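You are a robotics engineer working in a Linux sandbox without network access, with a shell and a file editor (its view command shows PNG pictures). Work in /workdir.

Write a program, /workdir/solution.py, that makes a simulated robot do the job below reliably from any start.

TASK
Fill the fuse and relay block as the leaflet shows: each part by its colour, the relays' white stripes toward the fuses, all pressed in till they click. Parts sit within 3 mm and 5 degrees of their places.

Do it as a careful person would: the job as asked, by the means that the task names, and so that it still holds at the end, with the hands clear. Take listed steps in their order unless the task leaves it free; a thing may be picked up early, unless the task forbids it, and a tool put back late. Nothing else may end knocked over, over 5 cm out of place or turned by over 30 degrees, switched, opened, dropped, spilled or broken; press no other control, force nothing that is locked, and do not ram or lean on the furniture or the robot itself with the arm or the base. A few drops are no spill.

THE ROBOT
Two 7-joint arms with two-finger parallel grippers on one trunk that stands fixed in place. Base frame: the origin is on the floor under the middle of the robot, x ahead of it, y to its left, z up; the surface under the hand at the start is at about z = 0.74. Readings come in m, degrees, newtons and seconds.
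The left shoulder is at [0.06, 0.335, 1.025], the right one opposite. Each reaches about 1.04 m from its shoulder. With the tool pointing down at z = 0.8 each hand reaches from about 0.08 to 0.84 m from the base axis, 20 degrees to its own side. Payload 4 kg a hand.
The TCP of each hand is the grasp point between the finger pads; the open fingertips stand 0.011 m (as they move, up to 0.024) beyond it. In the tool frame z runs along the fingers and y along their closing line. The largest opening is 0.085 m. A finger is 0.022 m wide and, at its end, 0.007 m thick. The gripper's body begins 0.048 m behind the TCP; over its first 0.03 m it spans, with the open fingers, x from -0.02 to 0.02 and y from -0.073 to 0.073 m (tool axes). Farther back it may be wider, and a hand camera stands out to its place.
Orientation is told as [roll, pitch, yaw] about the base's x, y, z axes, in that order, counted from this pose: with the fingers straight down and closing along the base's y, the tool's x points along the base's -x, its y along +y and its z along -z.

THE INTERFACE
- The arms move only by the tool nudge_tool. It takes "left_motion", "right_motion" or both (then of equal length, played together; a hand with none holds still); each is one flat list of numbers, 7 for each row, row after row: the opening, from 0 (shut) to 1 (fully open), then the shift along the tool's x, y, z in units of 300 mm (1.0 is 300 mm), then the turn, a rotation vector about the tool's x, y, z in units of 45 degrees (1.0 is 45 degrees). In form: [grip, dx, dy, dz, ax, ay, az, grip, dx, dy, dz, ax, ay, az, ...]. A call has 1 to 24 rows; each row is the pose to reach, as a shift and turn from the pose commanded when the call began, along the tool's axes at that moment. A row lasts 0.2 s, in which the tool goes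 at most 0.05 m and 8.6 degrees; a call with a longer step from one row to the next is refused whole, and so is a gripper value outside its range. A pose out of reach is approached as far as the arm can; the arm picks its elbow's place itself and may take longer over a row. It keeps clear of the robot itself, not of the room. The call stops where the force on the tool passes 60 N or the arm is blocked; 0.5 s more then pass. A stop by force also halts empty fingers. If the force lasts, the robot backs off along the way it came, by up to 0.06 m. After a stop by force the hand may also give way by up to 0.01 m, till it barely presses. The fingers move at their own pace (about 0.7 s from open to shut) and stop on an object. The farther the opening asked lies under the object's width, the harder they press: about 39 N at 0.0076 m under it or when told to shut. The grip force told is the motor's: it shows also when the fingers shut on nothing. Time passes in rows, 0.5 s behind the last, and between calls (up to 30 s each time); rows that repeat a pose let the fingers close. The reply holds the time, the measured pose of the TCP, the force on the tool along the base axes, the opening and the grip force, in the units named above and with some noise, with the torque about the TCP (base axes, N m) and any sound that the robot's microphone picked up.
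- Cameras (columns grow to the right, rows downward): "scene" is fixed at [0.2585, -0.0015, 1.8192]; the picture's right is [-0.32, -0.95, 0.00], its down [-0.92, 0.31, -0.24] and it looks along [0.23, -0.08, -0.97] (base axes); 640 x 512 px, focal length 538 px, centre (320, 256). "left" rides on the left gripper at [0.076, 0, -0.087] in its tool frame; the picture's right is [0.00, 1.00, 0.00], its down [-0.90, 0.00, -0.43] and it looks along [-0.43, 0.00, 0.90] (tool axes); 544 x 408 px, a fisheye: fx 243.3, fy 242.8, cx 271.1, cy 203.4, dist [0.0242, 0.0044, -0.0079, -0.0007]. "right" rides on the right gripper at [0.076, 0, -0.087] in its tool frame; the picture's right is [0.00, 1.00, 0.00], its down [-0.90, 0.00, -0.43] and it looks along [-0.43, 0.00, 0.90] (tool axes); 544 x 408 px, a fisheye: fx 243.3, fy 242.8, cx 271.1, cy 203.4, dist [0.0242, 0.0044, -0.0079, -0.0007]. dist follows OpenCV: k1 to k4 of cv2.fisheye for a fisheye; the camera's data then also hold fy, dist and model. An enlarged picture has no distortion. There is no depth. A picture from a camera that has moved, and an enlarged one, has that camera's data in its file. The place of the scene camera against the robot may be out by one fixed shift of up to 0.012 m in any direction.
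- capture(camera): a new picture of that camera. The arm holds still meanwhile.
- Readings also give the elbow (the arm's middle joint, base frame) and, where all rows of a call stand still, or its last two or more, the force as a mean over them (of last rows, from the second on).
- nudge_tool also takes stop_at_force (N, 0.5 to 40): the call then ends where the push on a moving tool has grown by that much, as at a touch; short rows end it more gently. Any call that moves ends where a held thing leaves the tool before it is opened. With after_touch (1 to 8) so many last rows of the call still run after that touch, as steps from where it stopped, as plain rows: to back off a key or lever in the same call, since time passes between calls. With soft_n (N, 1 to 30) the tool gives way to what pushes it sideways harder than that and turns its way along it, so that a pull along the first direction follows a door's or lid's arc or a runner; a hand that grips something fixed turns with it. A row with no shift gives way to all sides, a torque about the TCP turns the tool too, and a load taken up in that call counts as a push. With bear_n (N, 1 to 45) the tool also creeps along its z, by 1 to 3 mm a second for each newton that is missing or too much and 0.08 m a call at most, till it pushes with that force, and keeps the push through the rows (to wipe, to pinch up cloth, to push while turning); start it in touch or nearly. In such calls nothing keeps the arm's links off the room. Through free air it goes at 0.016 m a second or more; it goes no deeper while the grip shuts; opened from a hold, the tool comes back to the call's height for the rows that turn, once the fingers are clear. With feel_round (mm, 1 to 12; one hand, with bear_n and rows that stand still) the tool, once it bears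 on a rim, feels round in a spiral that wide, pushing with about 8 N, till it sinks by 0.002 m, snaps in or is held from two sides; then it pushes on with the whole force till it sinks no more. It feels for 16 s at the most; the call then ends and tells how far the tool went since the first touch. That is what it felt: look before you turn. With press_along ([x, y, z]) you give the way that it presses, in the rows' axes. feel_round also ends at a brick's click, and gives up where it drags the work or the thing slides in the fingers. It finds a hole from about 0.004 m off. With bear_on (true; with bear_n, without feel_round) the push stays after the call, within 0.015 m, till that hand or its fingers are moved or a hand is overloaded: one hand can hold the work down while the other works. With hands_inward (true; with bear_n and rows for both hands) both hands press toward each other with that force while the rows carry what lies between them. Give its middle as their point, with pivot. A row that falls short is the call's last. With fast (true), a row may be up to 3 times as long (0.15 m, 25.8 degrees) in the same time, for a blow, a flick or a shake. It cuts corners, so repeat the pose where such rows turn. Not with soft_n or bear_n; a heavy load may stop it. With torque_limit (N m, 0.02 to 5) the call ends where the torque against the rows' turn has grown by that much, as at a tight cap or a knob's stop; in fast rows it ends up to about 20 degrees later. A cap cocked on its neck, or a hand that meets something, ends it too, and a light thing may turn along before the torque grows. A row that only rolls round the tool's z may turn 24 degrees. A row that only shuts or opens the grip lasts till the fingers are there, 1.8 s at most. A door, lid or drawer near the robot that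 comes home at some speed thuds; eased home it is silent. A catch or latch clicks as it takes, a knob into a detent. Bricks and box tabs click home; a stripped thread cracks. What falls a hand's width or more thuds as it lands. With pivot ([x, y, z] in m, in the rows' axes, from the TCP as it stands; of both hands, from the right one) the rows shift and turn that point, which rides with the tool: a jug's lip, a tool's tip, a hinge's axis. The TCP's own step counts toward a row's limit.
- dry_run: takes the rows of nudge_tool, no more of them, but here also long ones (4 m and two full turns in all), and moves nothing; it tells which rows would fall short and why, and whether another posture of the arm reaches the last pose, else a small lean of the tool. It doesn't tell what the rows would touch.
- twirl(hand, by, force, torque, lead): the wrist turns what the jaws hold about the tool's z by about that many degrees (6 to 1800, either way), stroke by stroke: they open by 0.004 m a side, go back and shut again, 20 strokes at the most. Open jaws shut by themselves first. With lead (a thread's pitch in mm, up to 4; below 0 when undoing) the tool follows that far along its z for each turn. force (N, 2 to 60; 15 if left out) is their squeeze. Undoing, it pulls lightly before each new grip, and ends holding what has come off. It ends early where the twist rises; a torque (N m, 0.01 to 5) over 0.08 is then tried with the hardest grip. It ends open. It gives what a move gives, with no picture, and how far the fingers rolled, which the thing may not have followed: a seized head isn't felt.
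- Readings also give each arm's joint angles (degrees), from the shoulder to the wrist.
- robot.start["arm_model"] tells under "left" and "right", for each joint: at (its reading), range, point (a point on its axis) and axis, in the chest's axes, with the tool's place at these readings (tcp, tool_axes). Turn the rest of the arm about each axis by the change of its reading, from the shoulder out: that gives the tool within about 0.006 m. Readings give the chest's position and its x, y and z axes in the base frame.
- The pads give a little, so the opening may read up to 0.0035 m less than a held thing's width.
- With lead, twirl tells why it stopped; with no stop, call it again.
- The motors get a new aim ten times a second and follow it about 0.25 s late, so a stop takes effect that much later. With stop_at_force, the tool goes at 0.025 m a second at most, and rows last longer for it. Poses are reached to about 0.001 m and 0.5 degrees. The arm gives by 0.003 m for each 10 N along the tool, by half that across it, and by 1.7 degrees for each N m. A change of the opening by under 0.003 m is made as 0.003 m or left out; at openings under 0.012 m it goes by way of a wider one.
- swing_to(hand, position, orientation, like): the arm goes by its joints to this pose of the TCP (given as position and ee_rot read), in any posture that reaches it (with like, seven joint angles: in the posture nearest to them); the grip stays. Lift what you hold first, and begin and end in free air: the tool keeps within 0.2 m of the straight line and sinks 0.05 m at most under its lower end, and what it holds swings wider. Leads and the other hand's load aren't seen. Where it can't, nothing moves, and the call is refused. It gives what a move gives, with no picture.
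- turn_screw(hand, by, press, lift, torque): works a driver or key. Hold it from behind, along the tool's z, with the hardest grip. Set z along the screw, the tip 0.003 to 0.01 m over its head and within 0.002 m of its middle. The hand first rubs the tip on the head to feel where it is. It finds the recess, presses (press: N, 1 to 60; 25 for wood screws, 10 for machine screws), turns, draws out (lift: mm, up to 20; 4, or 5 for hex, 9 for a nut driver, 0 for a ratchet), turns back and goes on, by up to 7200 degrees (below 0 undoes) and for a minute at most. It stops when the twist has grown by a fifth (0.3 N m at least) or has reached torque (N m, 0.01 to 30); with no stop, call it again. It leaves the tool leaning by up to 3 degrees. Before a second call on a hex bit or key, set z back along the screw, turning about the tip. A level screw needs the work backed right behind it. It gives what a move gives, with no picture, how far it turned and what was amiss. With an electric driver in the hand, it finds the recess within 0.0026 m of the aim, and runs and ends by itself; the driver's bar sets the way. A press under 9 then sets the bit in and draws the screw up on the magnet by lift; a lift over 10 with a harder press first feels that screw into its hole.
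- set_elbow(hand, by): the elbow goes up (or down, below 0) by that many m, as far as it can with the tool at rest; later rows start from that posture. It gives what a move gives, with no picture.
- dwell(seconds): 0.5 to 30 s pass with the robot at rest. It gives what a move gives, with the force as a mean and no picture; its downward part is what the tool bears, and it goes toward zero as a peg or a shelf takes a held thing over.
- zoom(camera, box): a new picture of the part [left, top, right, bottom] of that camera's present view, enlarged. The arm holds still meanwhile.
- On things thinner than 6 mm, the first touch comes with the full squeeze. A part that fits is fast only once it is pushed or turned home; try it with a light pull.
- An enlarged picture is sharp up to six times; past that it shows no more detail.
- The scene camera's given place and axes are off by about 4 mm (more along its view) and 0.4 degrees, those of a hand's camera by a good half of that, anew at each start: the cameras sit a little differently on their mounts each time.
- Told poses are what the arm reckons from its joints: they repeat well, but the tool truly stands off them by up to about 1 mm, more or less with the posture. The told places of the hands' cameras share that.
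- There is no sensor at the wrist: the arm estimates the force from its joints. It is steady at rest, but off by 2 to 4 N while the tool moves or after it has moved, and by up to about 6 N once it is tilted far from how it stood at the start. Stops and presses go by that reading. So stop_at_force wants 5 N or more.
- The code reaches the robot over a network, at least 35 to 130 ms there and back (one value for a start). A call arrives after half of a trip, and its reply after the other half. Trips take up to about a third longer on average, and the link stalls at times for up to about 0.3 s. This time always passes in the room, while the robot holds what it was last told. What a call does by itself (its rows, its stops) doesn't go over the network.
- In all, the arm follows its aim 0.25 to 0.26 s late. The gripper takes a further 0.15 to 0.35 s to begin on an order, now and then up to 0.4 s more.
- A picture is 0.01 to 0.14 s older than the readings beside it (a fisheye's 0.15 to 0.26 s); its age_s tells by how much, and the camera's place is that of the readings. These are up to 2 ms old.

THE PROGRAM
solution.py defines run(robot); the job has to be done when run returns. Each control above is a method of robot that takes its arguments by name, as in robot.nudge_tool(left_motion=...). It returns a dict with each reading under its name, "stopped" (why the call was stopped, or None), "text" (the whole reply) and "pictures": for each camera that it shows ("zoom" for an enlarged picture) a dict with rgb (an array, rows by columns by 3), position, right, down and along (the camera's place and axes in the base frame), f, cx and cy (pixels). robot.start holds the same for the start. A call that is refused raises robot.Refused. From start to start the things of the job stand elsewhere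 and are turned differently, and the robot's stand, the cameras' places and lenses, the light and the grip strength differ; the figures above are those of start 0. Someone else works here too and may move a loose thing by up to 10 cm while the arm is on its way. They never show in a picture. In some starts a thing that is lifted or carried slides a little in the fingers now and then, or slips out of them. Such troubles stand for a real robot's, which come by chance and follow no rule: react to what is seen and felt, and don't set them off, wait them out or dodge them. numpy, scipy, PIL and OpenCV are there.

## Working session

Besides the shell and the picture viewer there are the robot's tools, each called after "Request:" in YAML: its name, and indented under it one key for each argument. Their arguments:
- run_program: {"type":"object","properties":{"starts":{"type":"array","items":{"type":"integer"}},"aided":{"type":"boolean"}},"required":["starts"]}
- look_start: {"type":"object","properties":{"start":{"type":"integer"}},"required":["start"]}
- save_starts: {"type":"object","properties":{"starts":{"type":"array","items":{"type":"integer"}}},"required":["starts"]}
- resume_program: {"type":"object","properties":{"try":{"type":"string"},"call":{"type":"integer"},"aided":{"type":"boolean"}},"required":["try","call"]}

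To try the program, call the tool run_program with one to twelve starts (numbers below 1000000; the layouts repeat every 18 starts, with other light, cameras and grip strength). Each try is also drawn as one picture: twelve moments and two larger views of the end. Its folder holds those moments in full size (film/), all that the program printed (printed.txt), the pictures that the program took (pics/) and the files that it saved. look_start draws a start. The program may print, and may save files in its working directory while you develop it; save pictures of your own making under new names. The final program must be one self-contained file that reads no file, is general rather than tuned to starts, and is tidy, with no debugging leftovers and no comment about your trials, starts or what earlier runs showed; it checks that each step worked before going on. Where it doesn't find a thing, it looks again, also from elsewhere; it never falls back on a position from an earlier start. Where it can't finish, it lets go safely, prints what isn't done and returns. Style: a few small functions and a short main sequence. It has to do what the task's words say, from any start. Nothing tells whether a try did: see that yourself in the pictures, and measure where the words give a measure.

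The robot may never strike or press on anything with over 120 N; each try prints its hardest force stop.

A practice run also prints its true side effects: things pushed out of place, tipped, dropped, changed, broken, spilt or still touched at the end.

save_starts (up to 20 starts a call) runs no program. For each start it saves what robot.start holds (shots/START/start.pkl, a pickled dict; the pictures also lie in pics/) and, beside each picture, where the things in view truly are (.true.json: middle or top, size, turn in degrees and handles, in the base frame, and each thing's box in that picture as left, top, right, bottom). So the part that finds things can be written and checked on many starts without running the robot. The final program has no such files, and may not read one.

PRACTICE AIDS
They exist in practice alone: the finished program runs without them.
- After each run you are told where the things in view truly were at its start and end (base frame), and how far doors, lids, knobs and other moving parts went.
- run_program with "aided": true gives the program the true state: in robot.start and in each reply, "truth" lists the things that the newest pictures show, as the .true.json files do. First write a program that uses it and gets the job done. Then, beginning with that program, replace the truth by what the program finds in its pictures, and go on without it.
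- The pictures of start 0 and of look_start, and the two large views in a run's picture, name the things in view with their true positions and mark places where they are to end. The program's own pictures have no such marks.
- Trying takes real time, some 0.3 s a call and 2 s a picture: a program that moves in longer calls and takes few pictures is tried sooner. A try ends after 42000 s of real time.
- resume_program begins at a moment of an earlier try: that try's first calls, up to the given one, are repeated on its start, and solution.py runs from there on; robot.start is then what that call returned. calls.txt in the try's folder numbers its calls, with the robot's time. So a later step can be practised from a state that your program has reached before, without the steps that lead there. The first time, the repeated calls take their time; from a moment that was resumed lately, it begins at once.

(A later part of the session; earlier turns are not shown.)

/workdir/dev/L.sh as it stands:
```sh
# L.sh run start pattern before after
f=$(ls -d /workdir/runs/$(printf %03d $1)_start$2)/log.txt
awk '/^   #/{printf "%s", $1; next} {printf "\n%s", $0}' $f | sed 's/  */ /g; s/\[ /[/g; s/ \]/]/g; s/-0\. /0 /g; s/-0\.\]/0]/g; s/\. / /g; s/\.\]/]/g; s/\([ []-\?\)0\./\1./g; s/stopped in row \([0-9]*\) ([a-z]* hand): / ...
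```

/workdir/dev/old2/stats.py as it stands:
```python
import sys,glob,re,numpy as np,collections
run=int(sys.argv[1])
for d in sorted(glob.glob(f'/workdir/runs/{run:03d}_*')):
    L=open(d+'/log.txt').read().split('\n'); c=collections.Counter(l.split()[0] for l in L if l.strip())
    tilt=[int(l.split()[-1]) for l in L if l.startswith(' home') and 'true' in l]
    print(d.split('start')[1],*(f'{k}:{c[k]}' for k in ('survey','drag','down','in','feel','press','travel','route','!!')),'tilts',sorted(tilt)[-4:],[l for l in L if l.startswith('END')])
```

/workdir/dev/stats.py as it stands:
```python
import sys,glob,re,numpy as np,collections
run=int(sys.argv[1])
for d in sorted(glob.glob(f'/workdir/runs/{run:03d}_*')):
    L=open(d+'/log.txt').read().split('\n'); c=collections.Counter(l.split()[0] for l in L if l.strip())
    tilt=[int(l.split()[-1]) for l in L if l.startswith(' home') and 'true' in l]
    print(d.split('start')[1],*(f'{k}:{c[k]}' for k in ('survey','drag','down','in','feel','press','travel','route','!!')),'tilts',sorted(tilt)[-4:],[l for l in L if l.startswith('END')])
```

Request:
run_program:
  starts: [217,237,360,362,366,367,368,371,373,376]
  aided: false

```text
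start 217: the program ran to its end; ended at 1687 s after 998 calls; force stops 0; side effects: none; picture: runs/024_start217/film.png
truly, at the start (base frame, m): black cube relay middle [0.586, 0.529, 0.754], turned -157.0 degrees; blue cube relay middle [0.768, 0.446, 0.754], turned 61.0 degrees; grey cube relay middle [0.562, 0.42, 0.766], turned -91.0 degrees; black cube relay middle [0.685, 0.409, 0.754], turned 124.0 degrees; blue cube relay middle [0.617, 0.363, 0.766], turned -91.0 degrees; yellow blade fuse middle [0.547, -0.156, 0.763], turned -90.0 degrees; red blade fuse middle [0.798, -0.213, 0.744], turned -53.0 degrees; green blade fuse middle [0.703, -0.055, 0.744], turned -156.0 degrees; orange blade fuse middle [0.487, -0.328, 0.744], turned -69.0 degrees; yellow blade fuse middle [0.827, -0.147, 0.744], turned 25.0 degrees; blue blade fuse middle [0.547, -0.1, 0.763], turned -90.0 degrees; green cartridge fuse middle [0.487, -0.269, 0.747], turned -176.0 degrees; pink cartridge fuse middle [0.548, 0.339, 0.765], turned -34.0 degrees; yellow cartridge fuse middle [0.511, 0.348, 0.765], turned 16.0 degrees; pink cartridge fuse middle [0.472, -0.115, 0.765], turned 147.0 degrees; red cartridge fuse middle [0.491, -0.156, 0.772], turned -90.0 degrees
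truly, at the end (base frame, m): black cube relay middle [0.641, 0.236, 0.793], turned -90.0 degrees; blue cube relay middle [0.641, 0.052, 0.793], turned -90.0 degrees; grey cube relay middle [0.641, 0.144, 0.793], turned -90.0 degrees; black cube relay middle [0.641, 0.098, 0.793], turned -90.0 degrees; blue cube relay middle [0.641, 0.19, 0.793], turned -90.0 degrees; yellow blade fuse middle [0.585, 0.087, 0.79], turned 90.0 degrees; red blade fuse middle [0.585, 0.201, 0.79], turned -90.0 degrees; green blade fuse middle [0.585, 0.163, 0.79], turned -90.0 degrees; orange blade fuse middle [0.585, 0.125, 0.79], turned -90.0 degrees; yellow blade fuse middle [0.585, 0.239, 0.79], turned -90.0 degrees; blue blade fuse middle [0.585, 0.049, 0.79], turned 90.0 degrees; green cartridge fuse middle [0.531, 0.236, 0.789], turned 90.0 degrees; pink cartridge fuse middle [0.531, 0.19, 0.788], turned -90.0 degrees; yellow cartridge fuse middle [0.531, 0.144, 0.789], turned 91.0 degrees; pink cartridge fuse middle [0.531, 0.098, 0.789], turned 91.0 degrees; red cartridge fuse middle [0.531, 0.052, 0.789], turned -89.0 degrees

start 237: the program ran to its end; ended at 1850 s after 1053 calls; force stops 0; side effects: none; picture: runs/024_start237/film.png
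truly, at the start (base frame, m): black cube relay middle [0.521, 0.508, 0.754], turned 129.0 degrees; blue cube relay middle [0.724, 0.47, 0.754], turned 159.0 degrees; grey cube relay middle [0.585, 0.355, 0.766], turned -90.0 degrees; black cube relay middle [0.776, 0.354, 0.754], turned -28.0 degrees; blue cube relay middle [0.704, 0.252, 0.754], turned 160.0 degrees; yellow blade fuse middle [0.516, -0.193, 0.763], turned -86.0 degrees; red blade fuse middle [0.805, -0.161, 0.744], turned 143.0 degrees; green blade fuse middle [0.69, -0.101, 0.744], turned -71.0 degrees; orange blade fuse middle [0.676, -0.345, 0.744], turned -173.0 degrees; yellow blade fuse middle [0.702, -0.188, 0.744], turned 103.0 degrees; blue blade fuse middle [0.484, -0.091, 0.744], turned -44.0 degrees; green cartridge fuse middle [0.402, -0.261, 0.747], turned -152.0 degrees; pink cartridge fuse middle [0.626, 0.307, 0.765], turned -78.0 degrees; yellow cartridge fuse middle [0.503, 0.325, 0.765], turned -24.0 degrees; pink cartridge fuse middle [0.407, -0.158, 0.749], turned 137.0 degrees; red cartridge fuse middle [0.419, -0.196, 0.749], turned -142.0 degrees
truly, at the end (base frame, m): black cube relay middle [0.641, 0.048, 0.793], turned -90.0 degrees; blue cube relay middle [0.641, 0.002, 0.793], turned -90.0 degrees; grey cube relay middle [0.641, 0.094, 0.793], turned -90.0 degrees; black cube relay middle [0.641, 0.186, 0.793], turned -89.0 degrees; blue cube relay middle [0.641, 0.14, 0.793], turned -90.0 degrees; yellow blade fuse middle [0.585, 0.037, 0.79], turned -90.0 degrees; red blade fuse middle [0.585, 0.151, 0.79], turned -90.0 degrees; orange blade fuse middle [0.585, 0.075, 0.79], turned -90.0 degrees; yellow blade fuse middle [0.585, 0.189, 0.79], turned -90.0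 degrees; blue blade fuse middle [0.585, -0.001, 0.79], turned 90.0 degrees; green cartridge fuse middle [0.531, 0.186, 0.789], turned -91.0 degrees; pink cartridge fuse middle [0.531, 0.14, 0.789], turned 90.0 degrees; yellow cartridge fuse middle [0.531, 0.094, 0.789], turned 90.0 degrees; pink cartridge fuse middle [0.531, 0.048, 0.789], turned 89.0 degrees; red cartridge fuse middle [0.531, 0.002, 0.789], turned 90.0 degrees; white harness plug middle [0.625, -0.049, 0.799], turned -90.0 degrees

start 360: the program ran to its end; ended at 2210 s after 1268 calls; force stops 0; side effects: none; picture: runs/024_start360/film.png
truly, at the start (base frame, m): black cube relay middle [0.549, 0.368, 0.754], turned -132.0 degrees; blue cube relay middle [0.711, 0.345, 0.754], turned -122.0 degrees; grey cube relay middle [0.591, 0.19, 0.766], turned -91.0 degrees; black cube relay middle [0.647, 0.189, 0.766], turned -91.0 degrees; blue cube relay middle [0.646, 0.133, 0.766], turned -91.0 degrees; yellow blade fuse middle [0.536, -0.387, 0.763], turned -84.0 degrees; red blade fuse middle [0.726, -0.437, 0.744], turned -136.0 degrees; green blade fuse middle [0.697, -0.26, 0.744], turned -3.0 degrees; orange blade fuse middle [0.542, -0.442, 0.763], turned -84.0 degrees; yellow blade fuse middle [0.674, -0.367, 0.744], turned -1.0 degrees; blue blade fuse middle [0.46, -0.171, 0.744], turned 147.0 degrees; green cartridge fuse middle [0.501, -0.434, 0.765], turned 162.0 degrees; pink cartridge fuse middle [0.586, 0.118, 0.765], turned -12.0 degrees; yellow cartridge fuse middle [0.503, 0.095, 0.747], turned 81.0 degrees; pink cartridge fuse middle [0.438, -0.294, 0.747], turned 46.0 degrees; red cartridge fuse middle [0.479, -0.37, 0.765], turned 1.0 degrees
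truly, at the end (base frame, m): black cube relay middle [0.641, 0.036, 0.793], turned -90.0 degrees; blue cube relay middle [0.641, -0.148, 0.793], turned -90.0 degrees; grey cube relay middle [0.641, -0.056, 0.793], turned -90.0 degrees; black cube relay middle [0.641, -0.102, 0.793], turned -90.0 degrees; blue cube relay middle [0.641, -0.01, 0.793], turned -90.0 degrees; yellow blade fuse middle [0.585, -0.113, 0.79], turned -90.0 degrees; red blade fuse middle [0.585, 0.001, 0.79], turned 90.0 degrees; green blade fuse middle [0.585, -0.037, 0.79], turned 90.0 degrees; orange blade fuse middle [0.585, -0.075, 0.79], turned -90.0 degrees; yellow blade fuse middle [0.585, 0.039, 0.79], turned 90.0 degrees; blue blade fuse middle [0.585, -0.151, 0.79], turned 90.0 degrees; green cartridge fuse middle [0.531, 0.036, 0.789], turned 91.0 degrees; pink cartridge fuse middle [0.531, -0.01, 0.789], turned 92.0 degrees; yellow cartridge fuse middle [0.531, -0.056, 0.789], turned 89.0 degrees; pink cartridge fuse middle [0.531, -0.102, 0.789], turned 90.0 degrees; red cartridge fuse middle [0.531, -0.148, 0.789], turned -89.0 degrees
no hold on the blue relay
the green blade slipped out

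start 362: the program ran to its end; ended at 1656 s after 1000 calls; force stops 0; side effects: none; picture: runs/024_start362/film.png
truly, at the start (base frame, m): black cube relay middle [0.585, 0.411, 0.766], turned -90.0 degrees; blue cube relay middle [0.809, 0.366, 0.754], turned 178.0 degrees; grey cube relay middle [0.585, 0.355, 0.766], turned -90.0 degrees; black cube relay middle [0.733, 0.359, 0.754], turned -57.0 degrees; blue cube relay middle [0.713, 0.29, 0.754], turned -112.0 degrees; yellow blade fuse middle [0.604, -0.203, 0.763], turned -96.0 degrees; red blade fuse middle [0.654, -0.264, 0.763], turned -96.0 degrees; green blade fuse middle [0.665, -0.153, 0.763], turned -96.0 degrees; orange blade fuse middle [0.596, -0.38, 0.744], turned -85.0 degrees; yellow blade fuse middle [0.66, -0.209, 0.763], turned -96.0 degrees; blue blade fuse middle [0.609, -0.147, 0.763], turned -96.0 degrees; green cartridge fuse middle [0.5, -0.331, 0.747], turned -4.0 degrees; pink cartridge fuse middle [0.621, 0.277, 0.765], turned 163.0 degrees; yellow cartridge fuse middle [0.493, 0.245, 0.749], turned -103.0 degrees; pink cartridge fuse middle [0.546, -0.131, 0.765], turned -46.0 degrees; red cartridge fuse middle [0.456, -0.179, 0.747], turned -33.0 degrees
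truly, at the end (base frame, m): black cube relay middle [0.641, 0.048, 0.793], turned -90.0 degrees; blue cube relay middle [0.641, 0.002, 0.793], turned -90.0 degrees; grey cube relay middle [0.641, 0.094, 0.793], turned -90.0 degrees; black cube relay middle [0.641, 0.186, 0.793], turned -90.0 degrees; blue cube relay middle [0.641, 0.14, 0.793], turned -90.0 degrees; yellow blade fuse middle [0.585, 0.037, 0.79], turned -90.0 degrees; red blade fuse middle [0.585, 0.151, 0.79], turned -90.0 degrees; green blade fuse middle [0.585, 0.113, 0.79], turned -90.0 degrees; orange blade fuse middle [0.585, 0.075, 0.79], turned -90.0 degrees; yellow blade fuse middle [0.585, 0.189, 0.79], turned -90.0 degrees; blue blade fuse middle [0.585, -0.001, 0.79], turned -90.0 degrees; green cartridge fuse middle [0.531, 0.186, 0.789], turned 91.0 degrees; pink cartridge fuse middle [0.531, 0.048, 0.789], turned 89.0 degrees; yellow cartridge fuse middle [0.531, 0.094, 0.789], turned 89.0 degrees; pink cartridge fuse middle [0.531, 0.14, 0.789], turned 90.0 degrees; red cartridge fuse middle [0.531, 0.002, 0.789], turned 91.0 degrees
no hold on the blue relay

start 366: the program ran to its end; ended at 1753 s after 1053 calls; force stops 0; side effects: none; picture: runs/024_start366/film.png
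truly, at the start (base frame, m): black cube relay middle [0.462, 0.342, 0.754], turned -99.0 degrees; blue cube relay middle [0.706, 0.228, 0.754], turned -97.0 degrees; grey cube relay middle [0.585, 0.205, 0.766], turned -90.0 degrees; black cube relay middle [0.641, 0.205, 0.766], turned -90.0 degrees; blue cube relay middle [0.698, 0.056, 0.754], turned -172.0 degrees; yellow blade fuse middle [0.585, -0.365, 0.763], turned -90.0 degrees; red blade fuse middle [0.661, -0.505, 0.744], turned -1.0 degrees; green blade fuse middle [0.667, -0.281, 0.763], turned 56.0 degrees; orange blade fuse middle [0.517, -0.506, 0.744], turned 59.0 degrees; yellow blade fuse middle [0.641, -0.365, 0.763], turned -90.0 degrees; blue blade fuse middle [0.585, -0.309, 0.763], turned -90.0 degrees; green cartridge fuse middle [0.458, -0.462, 0.747], turned 110.0 degrees; pink cartridge fuse middle [0.575, 0.108, 0.756], turned 1.0 degrees; yellow cartridge fuse middle [0.522, 0.17, 0.765], turned -98.0 degrees; pink cartridge fuse middle [0.486, -0.253, 0.747], turned 117.0 degrees; red cartridge fuse middle [0.451, -0.362, 0.747], turned -94.0 degrees
truly, at the end (base frame, m): black cube relay middle [0.641, 0.036, 0.793], turned -90.0 degrees; blue cube relay middle [0.641, -0.148, 0.793], turned -90.0 degrees; grey cube relay middle [0.641, -0.056, 0.793], turned -90.0 degrees; black cube relay middle [0.641, -0.102, 0.793], turned -90.0 degrees; blue cube relay middle [0.641, -0.01, 0.793], turned -90.0 degrees; yellow blade fuse middle [0.585, -0.113, 0.79], turned -90.0 degrees; red blade fuse middle [0.585, 0.001, 0.79], turned -90.0 degrees; green blade fuse middle [0.585, -0.037, 0.79], turned 90.0 degrees; orange blade fuse middle [0.585, -0.075, 0.79], turned -90.0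 degrees; yellow blade fuse middle [0.585, 0.039, 0.79], turned -90.0 degrees; blue blade fuse middle [0.585, -0.151, 0.79], turned -90.0 degrees; green cartridge fuse middle [0.531, 0.036, 0.789], turned 89.0 degrees; pink cartridge fuse middle [0.531, -0.102, 0.789], turned 89.0 degrees; yellow cartridge fuse middle [0.531, -0.056, 0.789], turned 90.0 degrees; pink cartridge fuse middle [0.531, -0.01, 0.789], turned 90.0 degrees; red cartridge fuse middle [0.531, -0.148, 0.789], turned 90.0 degrees
no hold on the pink cartridge

start 367: the program ran to its end; ended at 2876 s after 1674 calls; force stops 0; side effects: none; picture: runs/024_start367/film.png
truly, at the start (base frame, m): black cube relay middle [0.587, 0.341, 0.766], turned -80.0 degrees; blue cube relay middle [0.628, 0.452, 0.754], turned -11.0 degrees; grey cube relay middle [0.597, 0.286, 0.766], turned -80.0 degrees; black cube relay middle [0.749, 0.29, 0.754], turned -86.0 degrees; blue cube relay middle [0.769, 0.16, 0.754], turned -83.0 degrees; yellow blade fuse middle [0.635, -0.265, 0.763], turned -90.0 degrees; red blade fuse middle [0.691, -0.321, 0.763], turned -90.0 degrees; green blade fuse middle [0.773, -0.115, 0.744], turned 154.0 degrees; orange blade fuse middle [0.506, -0.407, 0.744], turned -79.0 degrees; yellow blade fuse middle [0.691, -0.265, 0.763], turned -90.0 degrees; blue blade fuse middle [0.635, -0.209, 0.763], turned -90.0 degrees; green cartridge fuse middle [0.544, -0.378, 0.749], turned 103.0 degrees; pink cartridge fuse middle [0.606, 0.231, 0.772], turned -80.0 degrees; yellow cartridge fuse middle [0.543, 0.227, 0.765], turned -42.0 degrees; pink cartridge fuse middle [0.582, -0.161, 0.747], turned 66.0 degrees; red cartridge fuse middle [0.48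, -0.292, 0.747], turned 12.0 degrees
truly, at the end (base frame, m): black cube relay middle [0.691, -0.002, 0.793], turned -91.0 degrees; blue cube relay middle [0.691, 0.09, 0.793], turned -91.0 degrees; grey cube relay middle [0.691, 0.044, 0.793], turned -90.0 degrees; black cube relay middle [0.691, 0.136, 0.793], turned -90.0 degrees; blue cube relay middle [0.413, -0.001, 0.759], turned 179.0 degrees; yellow blade fuse middle [0.635, 0.139, 0.79], turned 90.0 degrees; red blade fuse middle [0.635, 0.101, 0.79], turned -90.0 degrees; green blade fuse middle [0.635, 0.063, 0.79], turned -90.0 degrees; orange blade fuse middle [0.635, 0.025, 0.79], turned -90.0 degrees; yellow blade fuse middle [0.635, -0.013, 0.79], turned 90.0 degrees; blue blade fuse middle [0.635, -0.051, 0.79], turned -90.0 degrees; green cartridge fuse middle [0.581, 0.136, 0.789], turned 90.0 degrees; pink cartridge fuse middle [0.581, -0.002, 0.789], turned -91.0 degrees; yellow cartridge fuse middle [0.581, 0.044, 0.789], turned 90.0 degrees; pink cartridge fuse middle [0.581, 0.09, 0.788], turned 90.0 degrees; red cartridge fuse middle [0.581, -0.048, 0.789], turned 90.0 degrees
Not done: the blue relay in socket 5 of its row.

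start 368: the program ran to its end; ended at 1658 s after 964 calls; force stops 0; side effects: none; picture: runs/024_start368/film.png
truly, at the start (base frame, m): black cube relay middle [0.585, 0.261, 0.766], turned -90.0 degrees; blue cube relay middle [0.641, 0.261, 0.766], turned -90.0 degrees; grey cube relay middle [0.585, 0.205, 0.766], turned -90.0 degrees; black cube relay middle [0.641, 0.205, 0.766], turned -90.0 degrees; blue cube relay middle [0.641, 0.149, 0.766], turned -90.0 degrees; yellow blade fuse middle [0.585, -0.365, 0.763], turned -90.0 degrees; red blade fuse middle [0.549, -0.488, 0.744], turned 154.0 degrees; green blade fuse middle [0.641, -0.309, 0.763], turned -90.0 degrees; orange blade fuse middle [0.585, -0.421, 0.763], turned -90.0 degrees; yellow blade fuse middle [0.641, -0.365, 0.763], turned -90.0 degrees; blue blade fuse middle [0.591, -0.245, 0.744], turned -164.0 degrees; green cartridge fuse middle [0.433, -0.399, 0.747], turned 12.0 degrees; pink cartridge fuse middle [0.606, 0.083, 0.747], turned -49.0 degrees; yellow cartridge fuse middle [0.452, 0.084, 0.747], turned 176.0 degrees; pink cartridge fuse middle [0.429, -0.293, 0.747], turned -5.0 degrees; red cartridge fuse middle [0.456, -0.335, 0.747], turned -57.0 degrees
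truly, at the end (base frame, m): black cube relay middle [0.641, 0.036, 0.793], turned -90.0 degrees; blue cube relay middle [0.641, -0.01, 0.793], turned -90.0 degrees; grey cube relay middle [0.641, -0.056, 0.793], turned -90.0 degrees; black cube relay middle [0.641, -0.102, 0.793], turned -90.0 degrees; blue cube relay middle [0.641, -0.148, 0.793], turned -90.0 degrees; yellow blade fuse middle [0.585, -0.113, 0.79], turned -90.0 degrees; red blade fuse middle [0.585, 0.001, 0.79], turned 90.0 degrees; green blade fuse middle [0.585, -0.037, 0.79], turned -90.0 degrees; orange blade fuse middle [0.585, -0.075, 0.79], turned -90.0 degrees; yellow blade fuse middle [0.585, 0.039, 0.79], turned -90.0 degrees; blue blade fuse middle [0.585, -0.151, 0.79], turned 90.0 degrees; green cartridge fuse middle [0.531, 0.036, 0.789], turned 91.0 degrees; pink cartridge fuse middle [0.531, -0.01, 0.789], turned 90.0 degrees; yellow cartridge fuse middle [0.531, -0.056, 0.789], turned 90.0 degrees; pink cartridge fuse middle [0.531, -0.102, 0.789], turned 91.0 degrees; red cartridge fuse middle [0.531, -0.148, 0.789], turned 89.0 degrees

start 371: the program ran to its end; ended at 1654 s after 953 calls; force stops 0; side effects: none; picture: runs/024_start371/film.png
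truly, at the start (base frame, m): black cube relay middle [0.635, 0.411, 0.766], turned -90.0 degrees; blue cube relay middle [0.782, 0.391, 0.754], turned 93.0 degrees; grey cube relay middle [0.635, 0.355, 0.766], turned -90.0 degrees; black cube relay middle [0.691, 0.355, 0.766], turned -90.0 degrees; blue cube relay middle [0.787, 0.202, 0.754], turned 63.0 degrees; yellow blade fuse middle [0.588, -0.186, 0.763], turned -72.0 degrees; red blade fuse middle [0.84, -0.309, 0.744], turned 175.0 degrees; green blade fuse middle [0.786, -0.152, 0.744], turned 46.0 degrees; orange blade fuse middle [0.613, -0.356, 0.744], turned 128.0 degrees; yellow blade fuse middle [0.641, -0.169, 0.763], turned -72.0 degrees; blue blade fuse middle [0.57, -0.133, 0.763], turned -72.0 degrees; green cartridge fuse middle [0.541, -0.337, 0.747], turned -31.0 degrees; pink cartridge fuse middle [0.669, 0.24, 0.747], turned -25.0 degrees; yellow cartridge fuse middle [0.51, 0.323, 0.749], turned -175.0 degrees; pink cartridge fuse middle [0.525, -0.165, 0.765], turned -24.0 degrees; red cartridge fuse middle [0.529, -0.241, 0.765], turned 167.0 degrees
truly, at the end (base frame, m): black cube relay middle [0.691, 0.186, 0.793], turned -90.0 degrees; blue cube relay middle [0.691, 0.14, 0.793], turned -90.0 degrees; grey cube relay middle [0.691, 0.094, 0.793], turned -90.0 degrees; black cube relay middle [0.691, 0.048, 0.793], turned -90.0 degrees; blue cube relay middle [0.691, 0.002, 0.794], turned -90.0 degrees; yellow blade fuse middle [0.635, 0.189, 0.79], turned 90.0 degrees; red blade fuse middle [0.635, 0.151, 0.79], turned -90.0 degrees; green blade fuse middle [0.635, 0.113, 0.79], turned -90.0 degrees; orange blade fuse middle [0.635, 0.075, 0.79], turned -90.0 degrees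; yellow blade fuse middle [0.635, 0.037, 0.79], turned -90.0 degrees; blue blade fuse middle [0.635, -0.001, 0.79], turned 90.0 degrees; green cartridge fuse middle [0.581, 0.186, 0.789], turned 89.0 degrees; pink cartridge fuse middle [0.581, 0.14, 0.789], turned 89.0 degrees; yellow cartridge fuse middle [0.581, 0.094, 0.789], turned 89.0 degrees; pink cartridge fuse middle [0.581, 0.048, 0.789], turned 90.0 degrees; red cartridge fuse middle [0.581, 0.002, 0.789], turned 89.0 degrees

start 373: the program ran to its end; ended at 1807 s after 1044 calls; force stops 0; side effects: none; picture: runs/024_start373/film.png
truly, at the start (base frame, m): black cube relay middle [0.649, 0.342, 0.754], turned -135.0 degrees; blue cube relay middle [0.796, 0.152, 0.754], turned -94.0 degrees; grey cube relay middle [0.585, 0.205, 0.766], turned -90.0 degrees; black cube relay middle [0.712, 0.213, 0.754], turned 104.0 degrees; blue cube relay middle [0.641, 0.149, 0.766], turned -90.0 degrees; yellow blade fuse middle [0.585, -0.365, 0.763], turned -90.0 degrees; red blade fuse middle [0.491, -0.518, 0.744], turned 167.0 degrees; green blade fuse middle [0.687, -0.271, 0.744], turned 131.0 degrees; orange blade fuse middle [0.598, -0.534, 0.744], turned -133.0 degrees; yellow blade fuse middle [0.693, -0.342, 0.744], turned 109.0 degrees; blue blade fuse middle [0.461, -0.171, 0.744], turned 118.0 degrees; green cartridge fuse middle [0.52, -0.448, 0.765], turned 103.0 degrees; pink cartridge fuse middle [0.589, 0.138, 0.765], turned -167.0 degrees; yellow cartridge fuse middle [0.472, 0.123, 0.747], turned 94.0 degrees; pink cartridge fuse middle [0.524, -0.263, 0.754], turned 167.0 degrees; red cartridge fuse middle [0.456, -0.331, 0.747], turned 156.0 degrees
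truly, at the end (base frame, m): black cube relay middle [0.641, -0.102, 0.793], turned -90.0 degrees; blue cube relay middle [0.641, -0.01, 0.793], turned -90.0 degrees; grey cube relay middle [0.641, -0.056, 0.793], turned -90.0 degrees; black cube relay middle [0.641, 0.036, 0.793], turned -90.0 degrees; blue cube relay middle [0.641, -0.148, 0.793], turned -90.0 degrees; yellow blade fuse middle [0.585, -0.113, 0.79], turned -90.0 degrees; red blade fuse middle [0.585, 0.001, 0.79], turned -90.0 degrees; green blade fuse middle [0.585, -0.037, 0.79], turned -90.0 degrees; orange blade fuse middle [0.585, -0.075, 0.79], turned -90.0 degrees; yellow blade fuse middle [0.585, 0.039, 0.79], turned -90.0 degrees; blue blade fuse middle [0.585, -0.151, 0.79], turned -90.0 degrees; green cartridge fuse middle [0.531, 0.036, 0.789], turned 90.0 degrees; pink cartridge fuse middle [0.531, -0.01, 0.788], turned 89.0 degrees; yellow cartridge fuse middle [0.531, -0.056, 0.789], turned -90.0 degrees; pink cartridge fuse middle [0.531, -0.102, 0.789], turned -91.0 degrees; red cartridge fuse middle [0.531, -0.148, 0.789], turned 91.0 degrees

start 376: the program ran to its end; ended at 1995 s after 1250 calls; force stops 0; side effects: none; picture: runs/024_start376/film.png
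truly, at the start (base frame, m): black cube relay middle [0.564, 0.39, 0.754], turned 17.0 degrees; blue cube relay middle [0.598, 0.331, 0.766], turned -102.0 degrees; grey cube relay middle [0.531, 0.288, 0.766], turned -102.0 degrees; black cube relay middle [0.844, 0.242, 0.754], turned 82.0 degrees; blue cube relay middle [0.699, 0.136, 0.754], turned -39.0 degrees; yellow blade fuse middle [0.585, -0.265, 0.763], turned -90.0 degrees; red blade fuse middle [0.711, -0.202, 0.744], turned 111.0 degrees; green blade fuse middle [0.696, -0.067, 0.744], turned -178.0 degrees; orange blade fuse middle [0.694, -0.394, 0.744], turned -31.0 degrees; yellow blade fuse middle [0.717, -0.308, 0.744], turned 61.0 degrees; blue blade fuse middle [0.603, -0.144, 0.744], turned 0.0 degrees; green cartridge fuse middle [0.483, -0.309, 0.747], turned 102.0 degrees; pink cartridge fuse middle [0.536, 0.187, 0.758], turned 123.0 degrees; yellow cartridge fuse middle [0.403, 0.23, 0.749], turned 163.0 degrees; pink cartridge fuse middle [0.556, -0.196, 0.765], turned -74.0 degrees; red cartridge fuse middle [0.546, -0.244, 0.765], turned -39.0 degrees
truly, at the end (base frame, m): black cube relay middle [0.641, -0.002, 0.793], turned -90.0 degrees; blue cube relay middle [0.641, 0.09, 0.793], turned -90.0 degrees; grey cube relay middle [0.641, 0.044, 0.793], turned -91.0 degrees; black cube relay middle [0.641, 0.136, 0.793], turned -90.0 degrees; blue cube relay middle [0.641, -0.048, 0.793], turned -90.0 degrees; yellow blade fuse middle [0.585, -0.013, 0.79], turned -90.0 degrees; red blade fuse middle [0.585, 0.101, 0.79], turned 90.0 degrees; green blade fuse middle [0.585, 0.063, 0.79], turned -90.0 degrees; orange blade fuse middle [0.585, 0.025, 0.79], turned -90.0 degrees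; yellow blade fuse middle [0.585, 0.139, 0.79], turned -90.0 degrees; blue blade fuse middle [0.585, -0.051, 0.79], turned 90.0 degrees; green cartridge fuse middle [0.531, 0.136, 0.789], turned 91.0 degrees; pink cartridge fuse middle [0.531, -0.002, 0.788], turned 89.0 degrees; yellow cartridge fuse middle [0.531, 0.044, 0.789], turned -92.0 degrees; pink cartridge fuse middle [0.531, 0.09, 0.789], turned -88.0 degrees; red cartridge fuse middle [0.531, -0.048, 0.789], turned 91.0 degrees
the red blade slipped out
the blue blade sits badly in the fingers
no hold on the pink cartridge
```

```bash
cd /workdir/dev; python stats.py 24; bash L.sh 24 367 "blue relay [0-9]" 0 0 45 | cut -c1-100
```

```text
217 survey:1 drag:0 down:24 in:20 feel:2 press:54 travel:0 route:0 !!:0 tilts [] ['END 18 1687.3 256MB 253s elbows 1.1189 1.0381']
237 survey:1 drag:1 down:27 in:18 feel:0 press:54 travel:0 route:0 !!:0 tilts [] ['END 18 1850.0 266MB 288s elbows 1.1269 1.0299']
360 survey:3 drag:0 down:30 in:21 feel:3 press:54 travel:1 route:0 !!:2 tilts [] ['END 18 2210.1 259MB 457s elbows 1.0971 1.0947']
362 survey:2 drag:0 down:21 in:19 feel:1 press:54 travel:1 route:0 !!:1 tilts [] ['END 18 1656.0 258MB 318s elbows 1.042 1.036']
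366 survey:2 drag:0 down:24 in:18 feel:0 press:54 travel:1 route:0 !!:1 tilts [] ['END 18 1752.9 256MB 285s elbows 1.118 0.9849']
367 survey:1 drag:0 down:57 in:18 feel:1 press:45 travel:0 route:0 !!:1 tilts [] ['END 17 2875.5 256MB 375s elbows 1.021 1.0449']
368 survey:1 drag:0 down:22 in:19 feel:1 press:54 travel:0 route:0 !!:0 tilts [] ['END 18 1658.3 258MB 244s elbows 1.0979 1.1359']
371 survey:1 drag:0 down:23 in:19 feel:1 press:48 travel:0 route:0 !!:0 tilts [] ['END 18 1654.0 277MB 285s elbows 1.119 1.1119']
373 survey:1 drag:0 down:27 in:18 feel:0 press:54 travel:0 route:1 !!:0 tilts [] ['END 18 1807.0 258MB 263s elbows 1.051 1.054']
376 survey:4 drag:0 down:27 in:18 feel:0 press:54 travel:1 route:0 !!:3 tilts [] ['END 18 1994.7 264MB 511s elbows 1.036 1.057']
247 blue relay 1 left x [45, 45] [.623 .453 .753] [.41 -.15 .764]
 seen blue relay 1060 .92 [0 .1 0] [.1 -.5 -.2]#8
--
288 blue relay 1 left x [8, 7] [.41 -.15 .764] [.69 .09 .799]
 seen blue relay 1024 .92 [.5 .2 -.5] [-.1 -.2 -.3]#10
--
441 blue relay 4 left x [45, 45] [.768 .165 .754] [.41 0 .764]
 seen blue relay 965 .92 [0 0 -.3] [.5 .3 .3]#21
--
479 blue relay 4 right y [8, 8] [.41 0 .764] [.691 -.048 .799]
 seen blue relay 978 .91 [-.4 1.9 -.1] [-.6 -.2 .6]#23
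--
531 blue relay 4 right y [8, 8] [.41 0 .764] [.691 -.048 .799]
 seen blue relay 926 .88 [.8 -.1 -.3] [.3 -.3 .6]#26
--
566 blue relay 4 right y [8, 8] [.41 0 .764] [.691 -.048 .799]
 seen blue relay 1028 .94 [-.3 -.2 -.3] [-.4 -.2 .1]#28
--
592 blue relay 4 right y [8, 8] [.41 0 .764] [.691 -.048 .799]
 seen blue relay 973 .91 [.1 0 -.2] [-.6 -.2 0]#30
--
635 blue relay 4 right y [8, 8] [.41 0 .764] [.691 -.048 .799]
 seen blue relay 1035 .94 [.1 -.2 0] [-.4 -.2 -.6]#33
--
674 blue relay 4 right y [8, 8] [.41 0 .764] [.691 -.048 .799]
 seen blue relay 974 .9 [.4 -.2 -.3] [.1 -.4 -.5]#36
--
711 blue relay 4 right y [8, 8] [.41 0 .764] [.691 -.048 .799]
 seen blue relay 936 .89 [-.3 -.8 .1] [-.5 -.3 0]#39
--
752 blue relay 4 right y [8, 8] [.41 0 .764] [.691 -.048 .799]
 seen blue relay 1006 .92 [.7 -.1 -.4] [.1 -.4 -.1]#42
--
793 blue relay 4 right y [8, 8] [.41 0 .764] [.691 -.048 .799]
 seen blue relay 1012 .93 [-.9 -1.1 0] [-.4 -.2 -.6]#45
--
837 blue relay 4 right y [8, 8] [.41 0 .764] [.691 -.048 .799]
 seen blue relay 994 .92 [.1 -1 0] [-.4 -.2 -.5]#48
--
866 blue relay 4 right y [8, 8] [.41 0 .764] [.691 -.048 .799]
 seen blue relay 1018 .94 [-.1 -.6 .1] [-.3 -.3 .1]#50
--
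910 blue relay 4 right y [8, 8] [.41 0 .764] [.691 -.048 .799]
 seen blue relay 1038 .95 [-.1 -.3 0] [-.4 -.1 -.5]#53
--
949 blue relay 4 right y [8, 8] [.41 0 .764] [.691 -.048 .799]
 seen blue relay 968 .89 [.9 -.1 -.4] [.2 -.3 .2]#56
--
989 blue relay 4 right y [8, 8] [.41 0 .764] [.691 -.048 .799]
 seen blue relay 994 .92 [-1 -.4 .1] [-.5 -.2 -.6]#59
--
1032 blue relay 4 right y [8, 8] [.41 0 .764] [.691 -.048 .799]
 seen blue relay 1022 .93 [-.4 -.8 -.2] [-.4 -.2 0]#62
--
1058 blue relay 4 right y [8, 8] [.41 0 .764] [.691 -.048 .799]
 seen blue relay 1015 .94 [-.3 -1 0] [-.4 -.2 0]#64
--
1099 blue relay 4 right y [8, 8] [.41 0 .764] [.691 -.048 .799]
 seen blue relay 1031 .94 [-.1 -.9 0] [-.5 -.2 .1]#67
--
1143 blue relay 4 right y [8, 8] [.41 0 .764] [.691 -.048 .799]
 seen blue relay 1004 .93 [.5 -.2 -.1] [-.4 -.2 -.2]#70
--
1184 blue relay 4 right y [8, 8] [.41 0 .764] [.691 -.048 .799]
 seen blue relay 949 .9 [-.1 -.4 -.1] [-.5 -.2 0]#73
--
1225 blue relay 4 right y [8, 8] [.41 0 .764] [.691 -.048 .799]
```

```bash
cd /workdir/dev; bash L.sh 24 367 "blue relay 4 right" 0 7 4 | cut -c1-130; bash L.sh 24 367 "no press" 0 0; bash L.sh 24 371 "no press" 4 0 | cut -c1-120
```

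```text
479 blue relay 4 right y [8, 8] [.41 0 .764] [.691 -.048 .799]
 seen blue relay 978 .91 [-.4 1.9 -.1] [-.6 -.2 .6]#23
 down False [-.2 .3 .3] [.1 .5 .1] [3.3 1.7 .6] .0379
 held .7 .84 [.4 1 -.8] [1.1 0 1.6] .0281#24
 new target [.41 0 .764]
 held .78 .88 [-.9 .3 .6] [-1.4 0 -.9] .0281#25
 set False [.2 .3 0] [.1 -.3 .3] [1.3 .4 2.4]
531 blue relay 4 right y [8, 8] [.41 0 .764] [.691 -.048 .799]
 seen blue relay 926 .88 [.8 -.1 -.3] [.3 -.3 .6]#26
 down False [.5 -.6 -.5] [-.3 -.1 .1] [2.2 -.5 1.4] .0367
 new target [.41 0 .764]
 held .82 .94 [-.8 .5 .4] [0 0 0] .0281#27
 set False [-.1 .1 -.4] [0 .1 .2] [.4 -1.6 .1]
566 blue relay 4 right y [8, 8] [.41 0 .764] [.691 -.048 .799]
 seen blue relay 1028 .94 [-.3 -.2 -.3] [-.4 -.2 .1]#28
 down False [-.3 -.7 -.1] [0 -.2 -.2] [1.2 -1.2 3.2] .0367
 new target [.41 0 .764]
 held .86 .95 [0 .2 0] [.1 0 .1] .0281#29
 set False [0 -.2 -.2] [.2 -.2 .2] [2.1 1.5 2.7]
592 blue relay 4 right y [8, 8] [.41 0 .764] [.691 -.048 .799]
 seen blue relay 973 .91 [.1 0 -.2] [-.6 -.2 0]#30
 down False [-.6 .1 .7] [.3 -.2 .2] [1.4 .1 -.2] .0367
 held .78 .91 [.3 1.3 -.1] [.7 .3 -.2] .0281#31
 new target [.41 0 .764]
 held .86 .96 [-.1 -.1 .3] [-.1 0 -.1] .0281#32
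 set False [.3 .1 -.4] [.2 .4 -.3] [2.4 .7 1.6]
635 blue relay 4 right y [8, 8] [.41 0 .764] [.691 -.048 .799]
 no press
--
 no press
 bear 8 [0 -.4 7.1] [-.3 -.1 -.1] [0 0 7] 0
 bear 15 [-.4 -.1 4.5] [-.5 -.4 -.1] [-2 1 15] 0
 bear 22 [-.5 0 .4] [-.7 -.8 -.1] [0 0 17] 1
 eased [-.3 -.1 -.1] [-.3 -.1 -.1] [1 -1 4] 1
 no press
--
 bear 8 [-.1 -.3 7.1] [.3 -.2 -.1] [-1 -1 8] 0
 bear 15 [-.1 -.4 5.7] [.6 -.7 0] [-2 -1 15] 0
 bear 22 [-.5 -.3 1] [.8 -1.1 .1] [0 0 19] 1
 eased [-.1 -.3 .9] [.4 -.5 0] [2 1 5] 1
 no press
```

```bash
cd /workdir/dev; for s in 360 362 366 376; do echo == $s; W=190 bash L.sh 24 $s '^!!|^travel' 4 0; done; python att.py 24 | cut -c1-150 | grep -E "f:|15:(8|9|1[0-9])\.|Counter"
```

```text
== 360
265 blue relay 1 left x [0, 0] [.715 .35 .754] [.37 -.15 .754]
 seen blue relay 299 .48 [-.9 -.4 0] [-.2 .5 -.2]#8
 down False [-.3 0 .3] [.2 -.3 .1] [-3.2 -1.2 -4] .0381
 width .0 .028
!! no hold on the blue relay
--
 home 529 .87 [-.3 .2 -.5] [-.4 -.1 0] #44
940 green blade 2 right x [0, 0] [.691 -.26 .745] [.41 0 .745]
 seen green blade 645 .88 [-.3 .3 -.3] [.1 0 .1]#45
 down False [.3 0 -.5] [0 0 0] [-.5 -1.1 1.1] .0392
travel S7 the held thing left the tool; the comma [.583 -.16 .901] [-173.1 160 -99.4] [1 .4 37.1] [5.7 42.2 -23.9 75.7 18.4 66.1 -8.7] [44 41 0 97 0 42 16]
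!! the green blade slipped out
== 362

zoomkeys ['stopped', 'text', '2.20 times; it has an f, cx and cy of its own', 'pictures']
travel None [.454 .501 1.002] [-3.6 -.9 -2.4] [-.3 .3 .1] [-26.9 18.7 -4.5 92.3 1.7 68.8 -67.9] [-23 18 0 93 0 68 -67]
--
463 blue relay 4 left x [15, 15] [.814 .365 .754] [.41 0 .754]
 seen blue relay 281 .47 [-.3 .1 -.1] [-.6 .3 -.2]#23
 down False [-.4 .1 0] [-.3 .1 -.1] [.5 1.1 1.2] .0381
 width .0 .028
!! no hold on the blue relay
== 366
1111 pink cartridge 1 right y [9, 8] [.485 -.252 .747] [.41 -.05 .748]
 seen pink cartridge 560 .84 [.3 -1.2 .3] [-.1 -1 0]#67
 down False [-.4 .2 -.7] [0 .3 -.1] [-.7 -1 2.7] .0281
 width .0 .0181
!! no hold on the pink cartridge
--
 bear 22 [-.1 .9 4.8] [-1 -.9 -.3] [0 2 20] 0
 bear 30 [-.3 1.1 4.6] [-1.8 -1.2 -.3] [-2 1 29] 0
 eased [0 .6 4.7] [-.4 -.5 -.2] [2 -3 3] 0
 held .63 .74 [0 -.2 0] [-.2 0 -.3] .036#97
travel None [.451 .499 1.004] [-1.2 .5 -4.1] [-.3 -.1 .3] [-5.7 18.8 24.2 93 -7.8 69.9 -58.3] [-23 18 0 93 0 68 -67]
== 376
690 red blade 1 right x [1, 0] [.713 -.208 .745] [.39 -.3 .745]
 seen red blade 648 .94 [1.1 .8 -.1] [-1.4 -.2 0]#38
 down False [.6 -.1 -.2] [.1 .3 0] [-.4 .4 .7] .038
HEARD thud
travel S16 the held thing left the tool; the comm [.395 -.297 .899] [-5 -2 -96.9] [.2 .2 -3.4] [33.4 16.8 34.5 120.4 -12.5 45.9 -107.5] [43 38 52 127 -50 39 -75]
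!! the red blade slipped out
--
 seen blue blade 174 .9 [.8 .3 0] [.2 -.1 -.2]#61
 down False [.1 .5 .6] [-.2 -.1 -.2] [.1 .4 .7] .0432
 held .42 .6 [-4.3 .9 -6] [-1.3 0 1] .0237#62
 new target None
!! the blue blade sits badly in the fingers
--
1607 pink cartridge 3 right x [60, 30] [.41 -.15 .749] [.531 -.002 .788]
 seen pink cartridge 455 .9 [-.3 .6 .2] [0 -.1 -1.2]#88
 down False [.3 .2 0] [-.1 .1 -.1] [.1 .4 2.1] .0247
 width .0 .0151
!! no hold on the pink cartridge
24 217 cart l x 0 xy [-0.6, 0.2] in:9.0 8:8.8 15:8.7 e 8.8 rot [-0.0, -0.1] 
24 217 cart l x 0 xy [-0.7, 0.1] in:9.0 f:6.5 8:6.5 15:6.4 22:5.4 30:4.4 e 4.4 rot [-1.2, -3.4] 
24 217 cart l y 38 xy [-0.5, -0.2] in:9.3 f:5.4 8:5.4 15:5.2 22:4.0 30:0.3 e 0.1 rot [0.6, -1.2] CLICK
24 360 blad l x 30 xy [0.6, -0.9] in:12.7 8:12.7 15:12.5 e 12.5 rot [-0.8, -0.2] 
24 360 blad l x 30 xy [0.4, 0.2] in:10.3 f:6.6 8:6.6 15:5.9 22:2.4 30:0.8 e 0.7 rot [-1.4, 0.1] CLICK
24 360 cart r y 30 xy [-0.1, 0.3] in:8.4 8:8.1 15:8.1 e 8.1 rot [0.0, -0.0] 
24 360 cart r y 30 xy [-0.2, -0.4] in:8.1 f:0.7 e 0.7 rot [-0.5, -2.9] CLICK
24 360 cart r y 22 xy [0.1, -0.0] in:8.7 8:8.4 15:8.2 e 8.2 rot [0.4, 0.1] 
24 360 cart r y 22 xy [0.5, 0.5] in:8.8 f:4.5 8:4.4 15:2.5 22:0.8 e 0.9 rot [-0.8, 2.8] CLICK
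24 362 cart l y 30 xy [-0.2, -0.9] in:9.0 8:8.4 15:8.4 e 8.5 rot [0.0, -0.3] 
24 362 cart l y 30 xy [-0.5, -0.0] in:9.2 f:5.6 8:5.5 15:5.4 22:4.9 30:0.7 e 0.6 rot [-0.3, -2.1] CLICK
24 367 cart r y 30 xy [0.8, -0.0] in:10.2 8:10.2 15:10.1 e 8.8 rot [0.1, -0.0] 
24 367 cart r y 30 xy [-0.4, 0.1] in:8.5 f:4.8 8:4.8 15:4.8 22:4.7 30:4.5 e 4.5 rot [1.4, -2.5] 
24 368 cart l y 30 xy [0.4, -0.7] in:8.5 f:3.6 8:3.5 15:3.4 22:3.4 30:-0.0 e -0.3 rot [-0.8, -3.8] CLICK
24 371 cart r y 38 xy [-0.6, 0.7] in:11.6 8:11.3 15:8.5 e 8.5 rot [0.2, -0.3] 
24 371 cart r y 38 xy [-0.2, 0.6] in:8.7 f:4.0 8:4.0 15:3.9 22:3.2 30:-0.7 e -0.7 rot [-0.1, -0.8] CLICK
Counter({'blade': 61, 'cartridge': 58, 'relay': 49, 'plug': 20})
```

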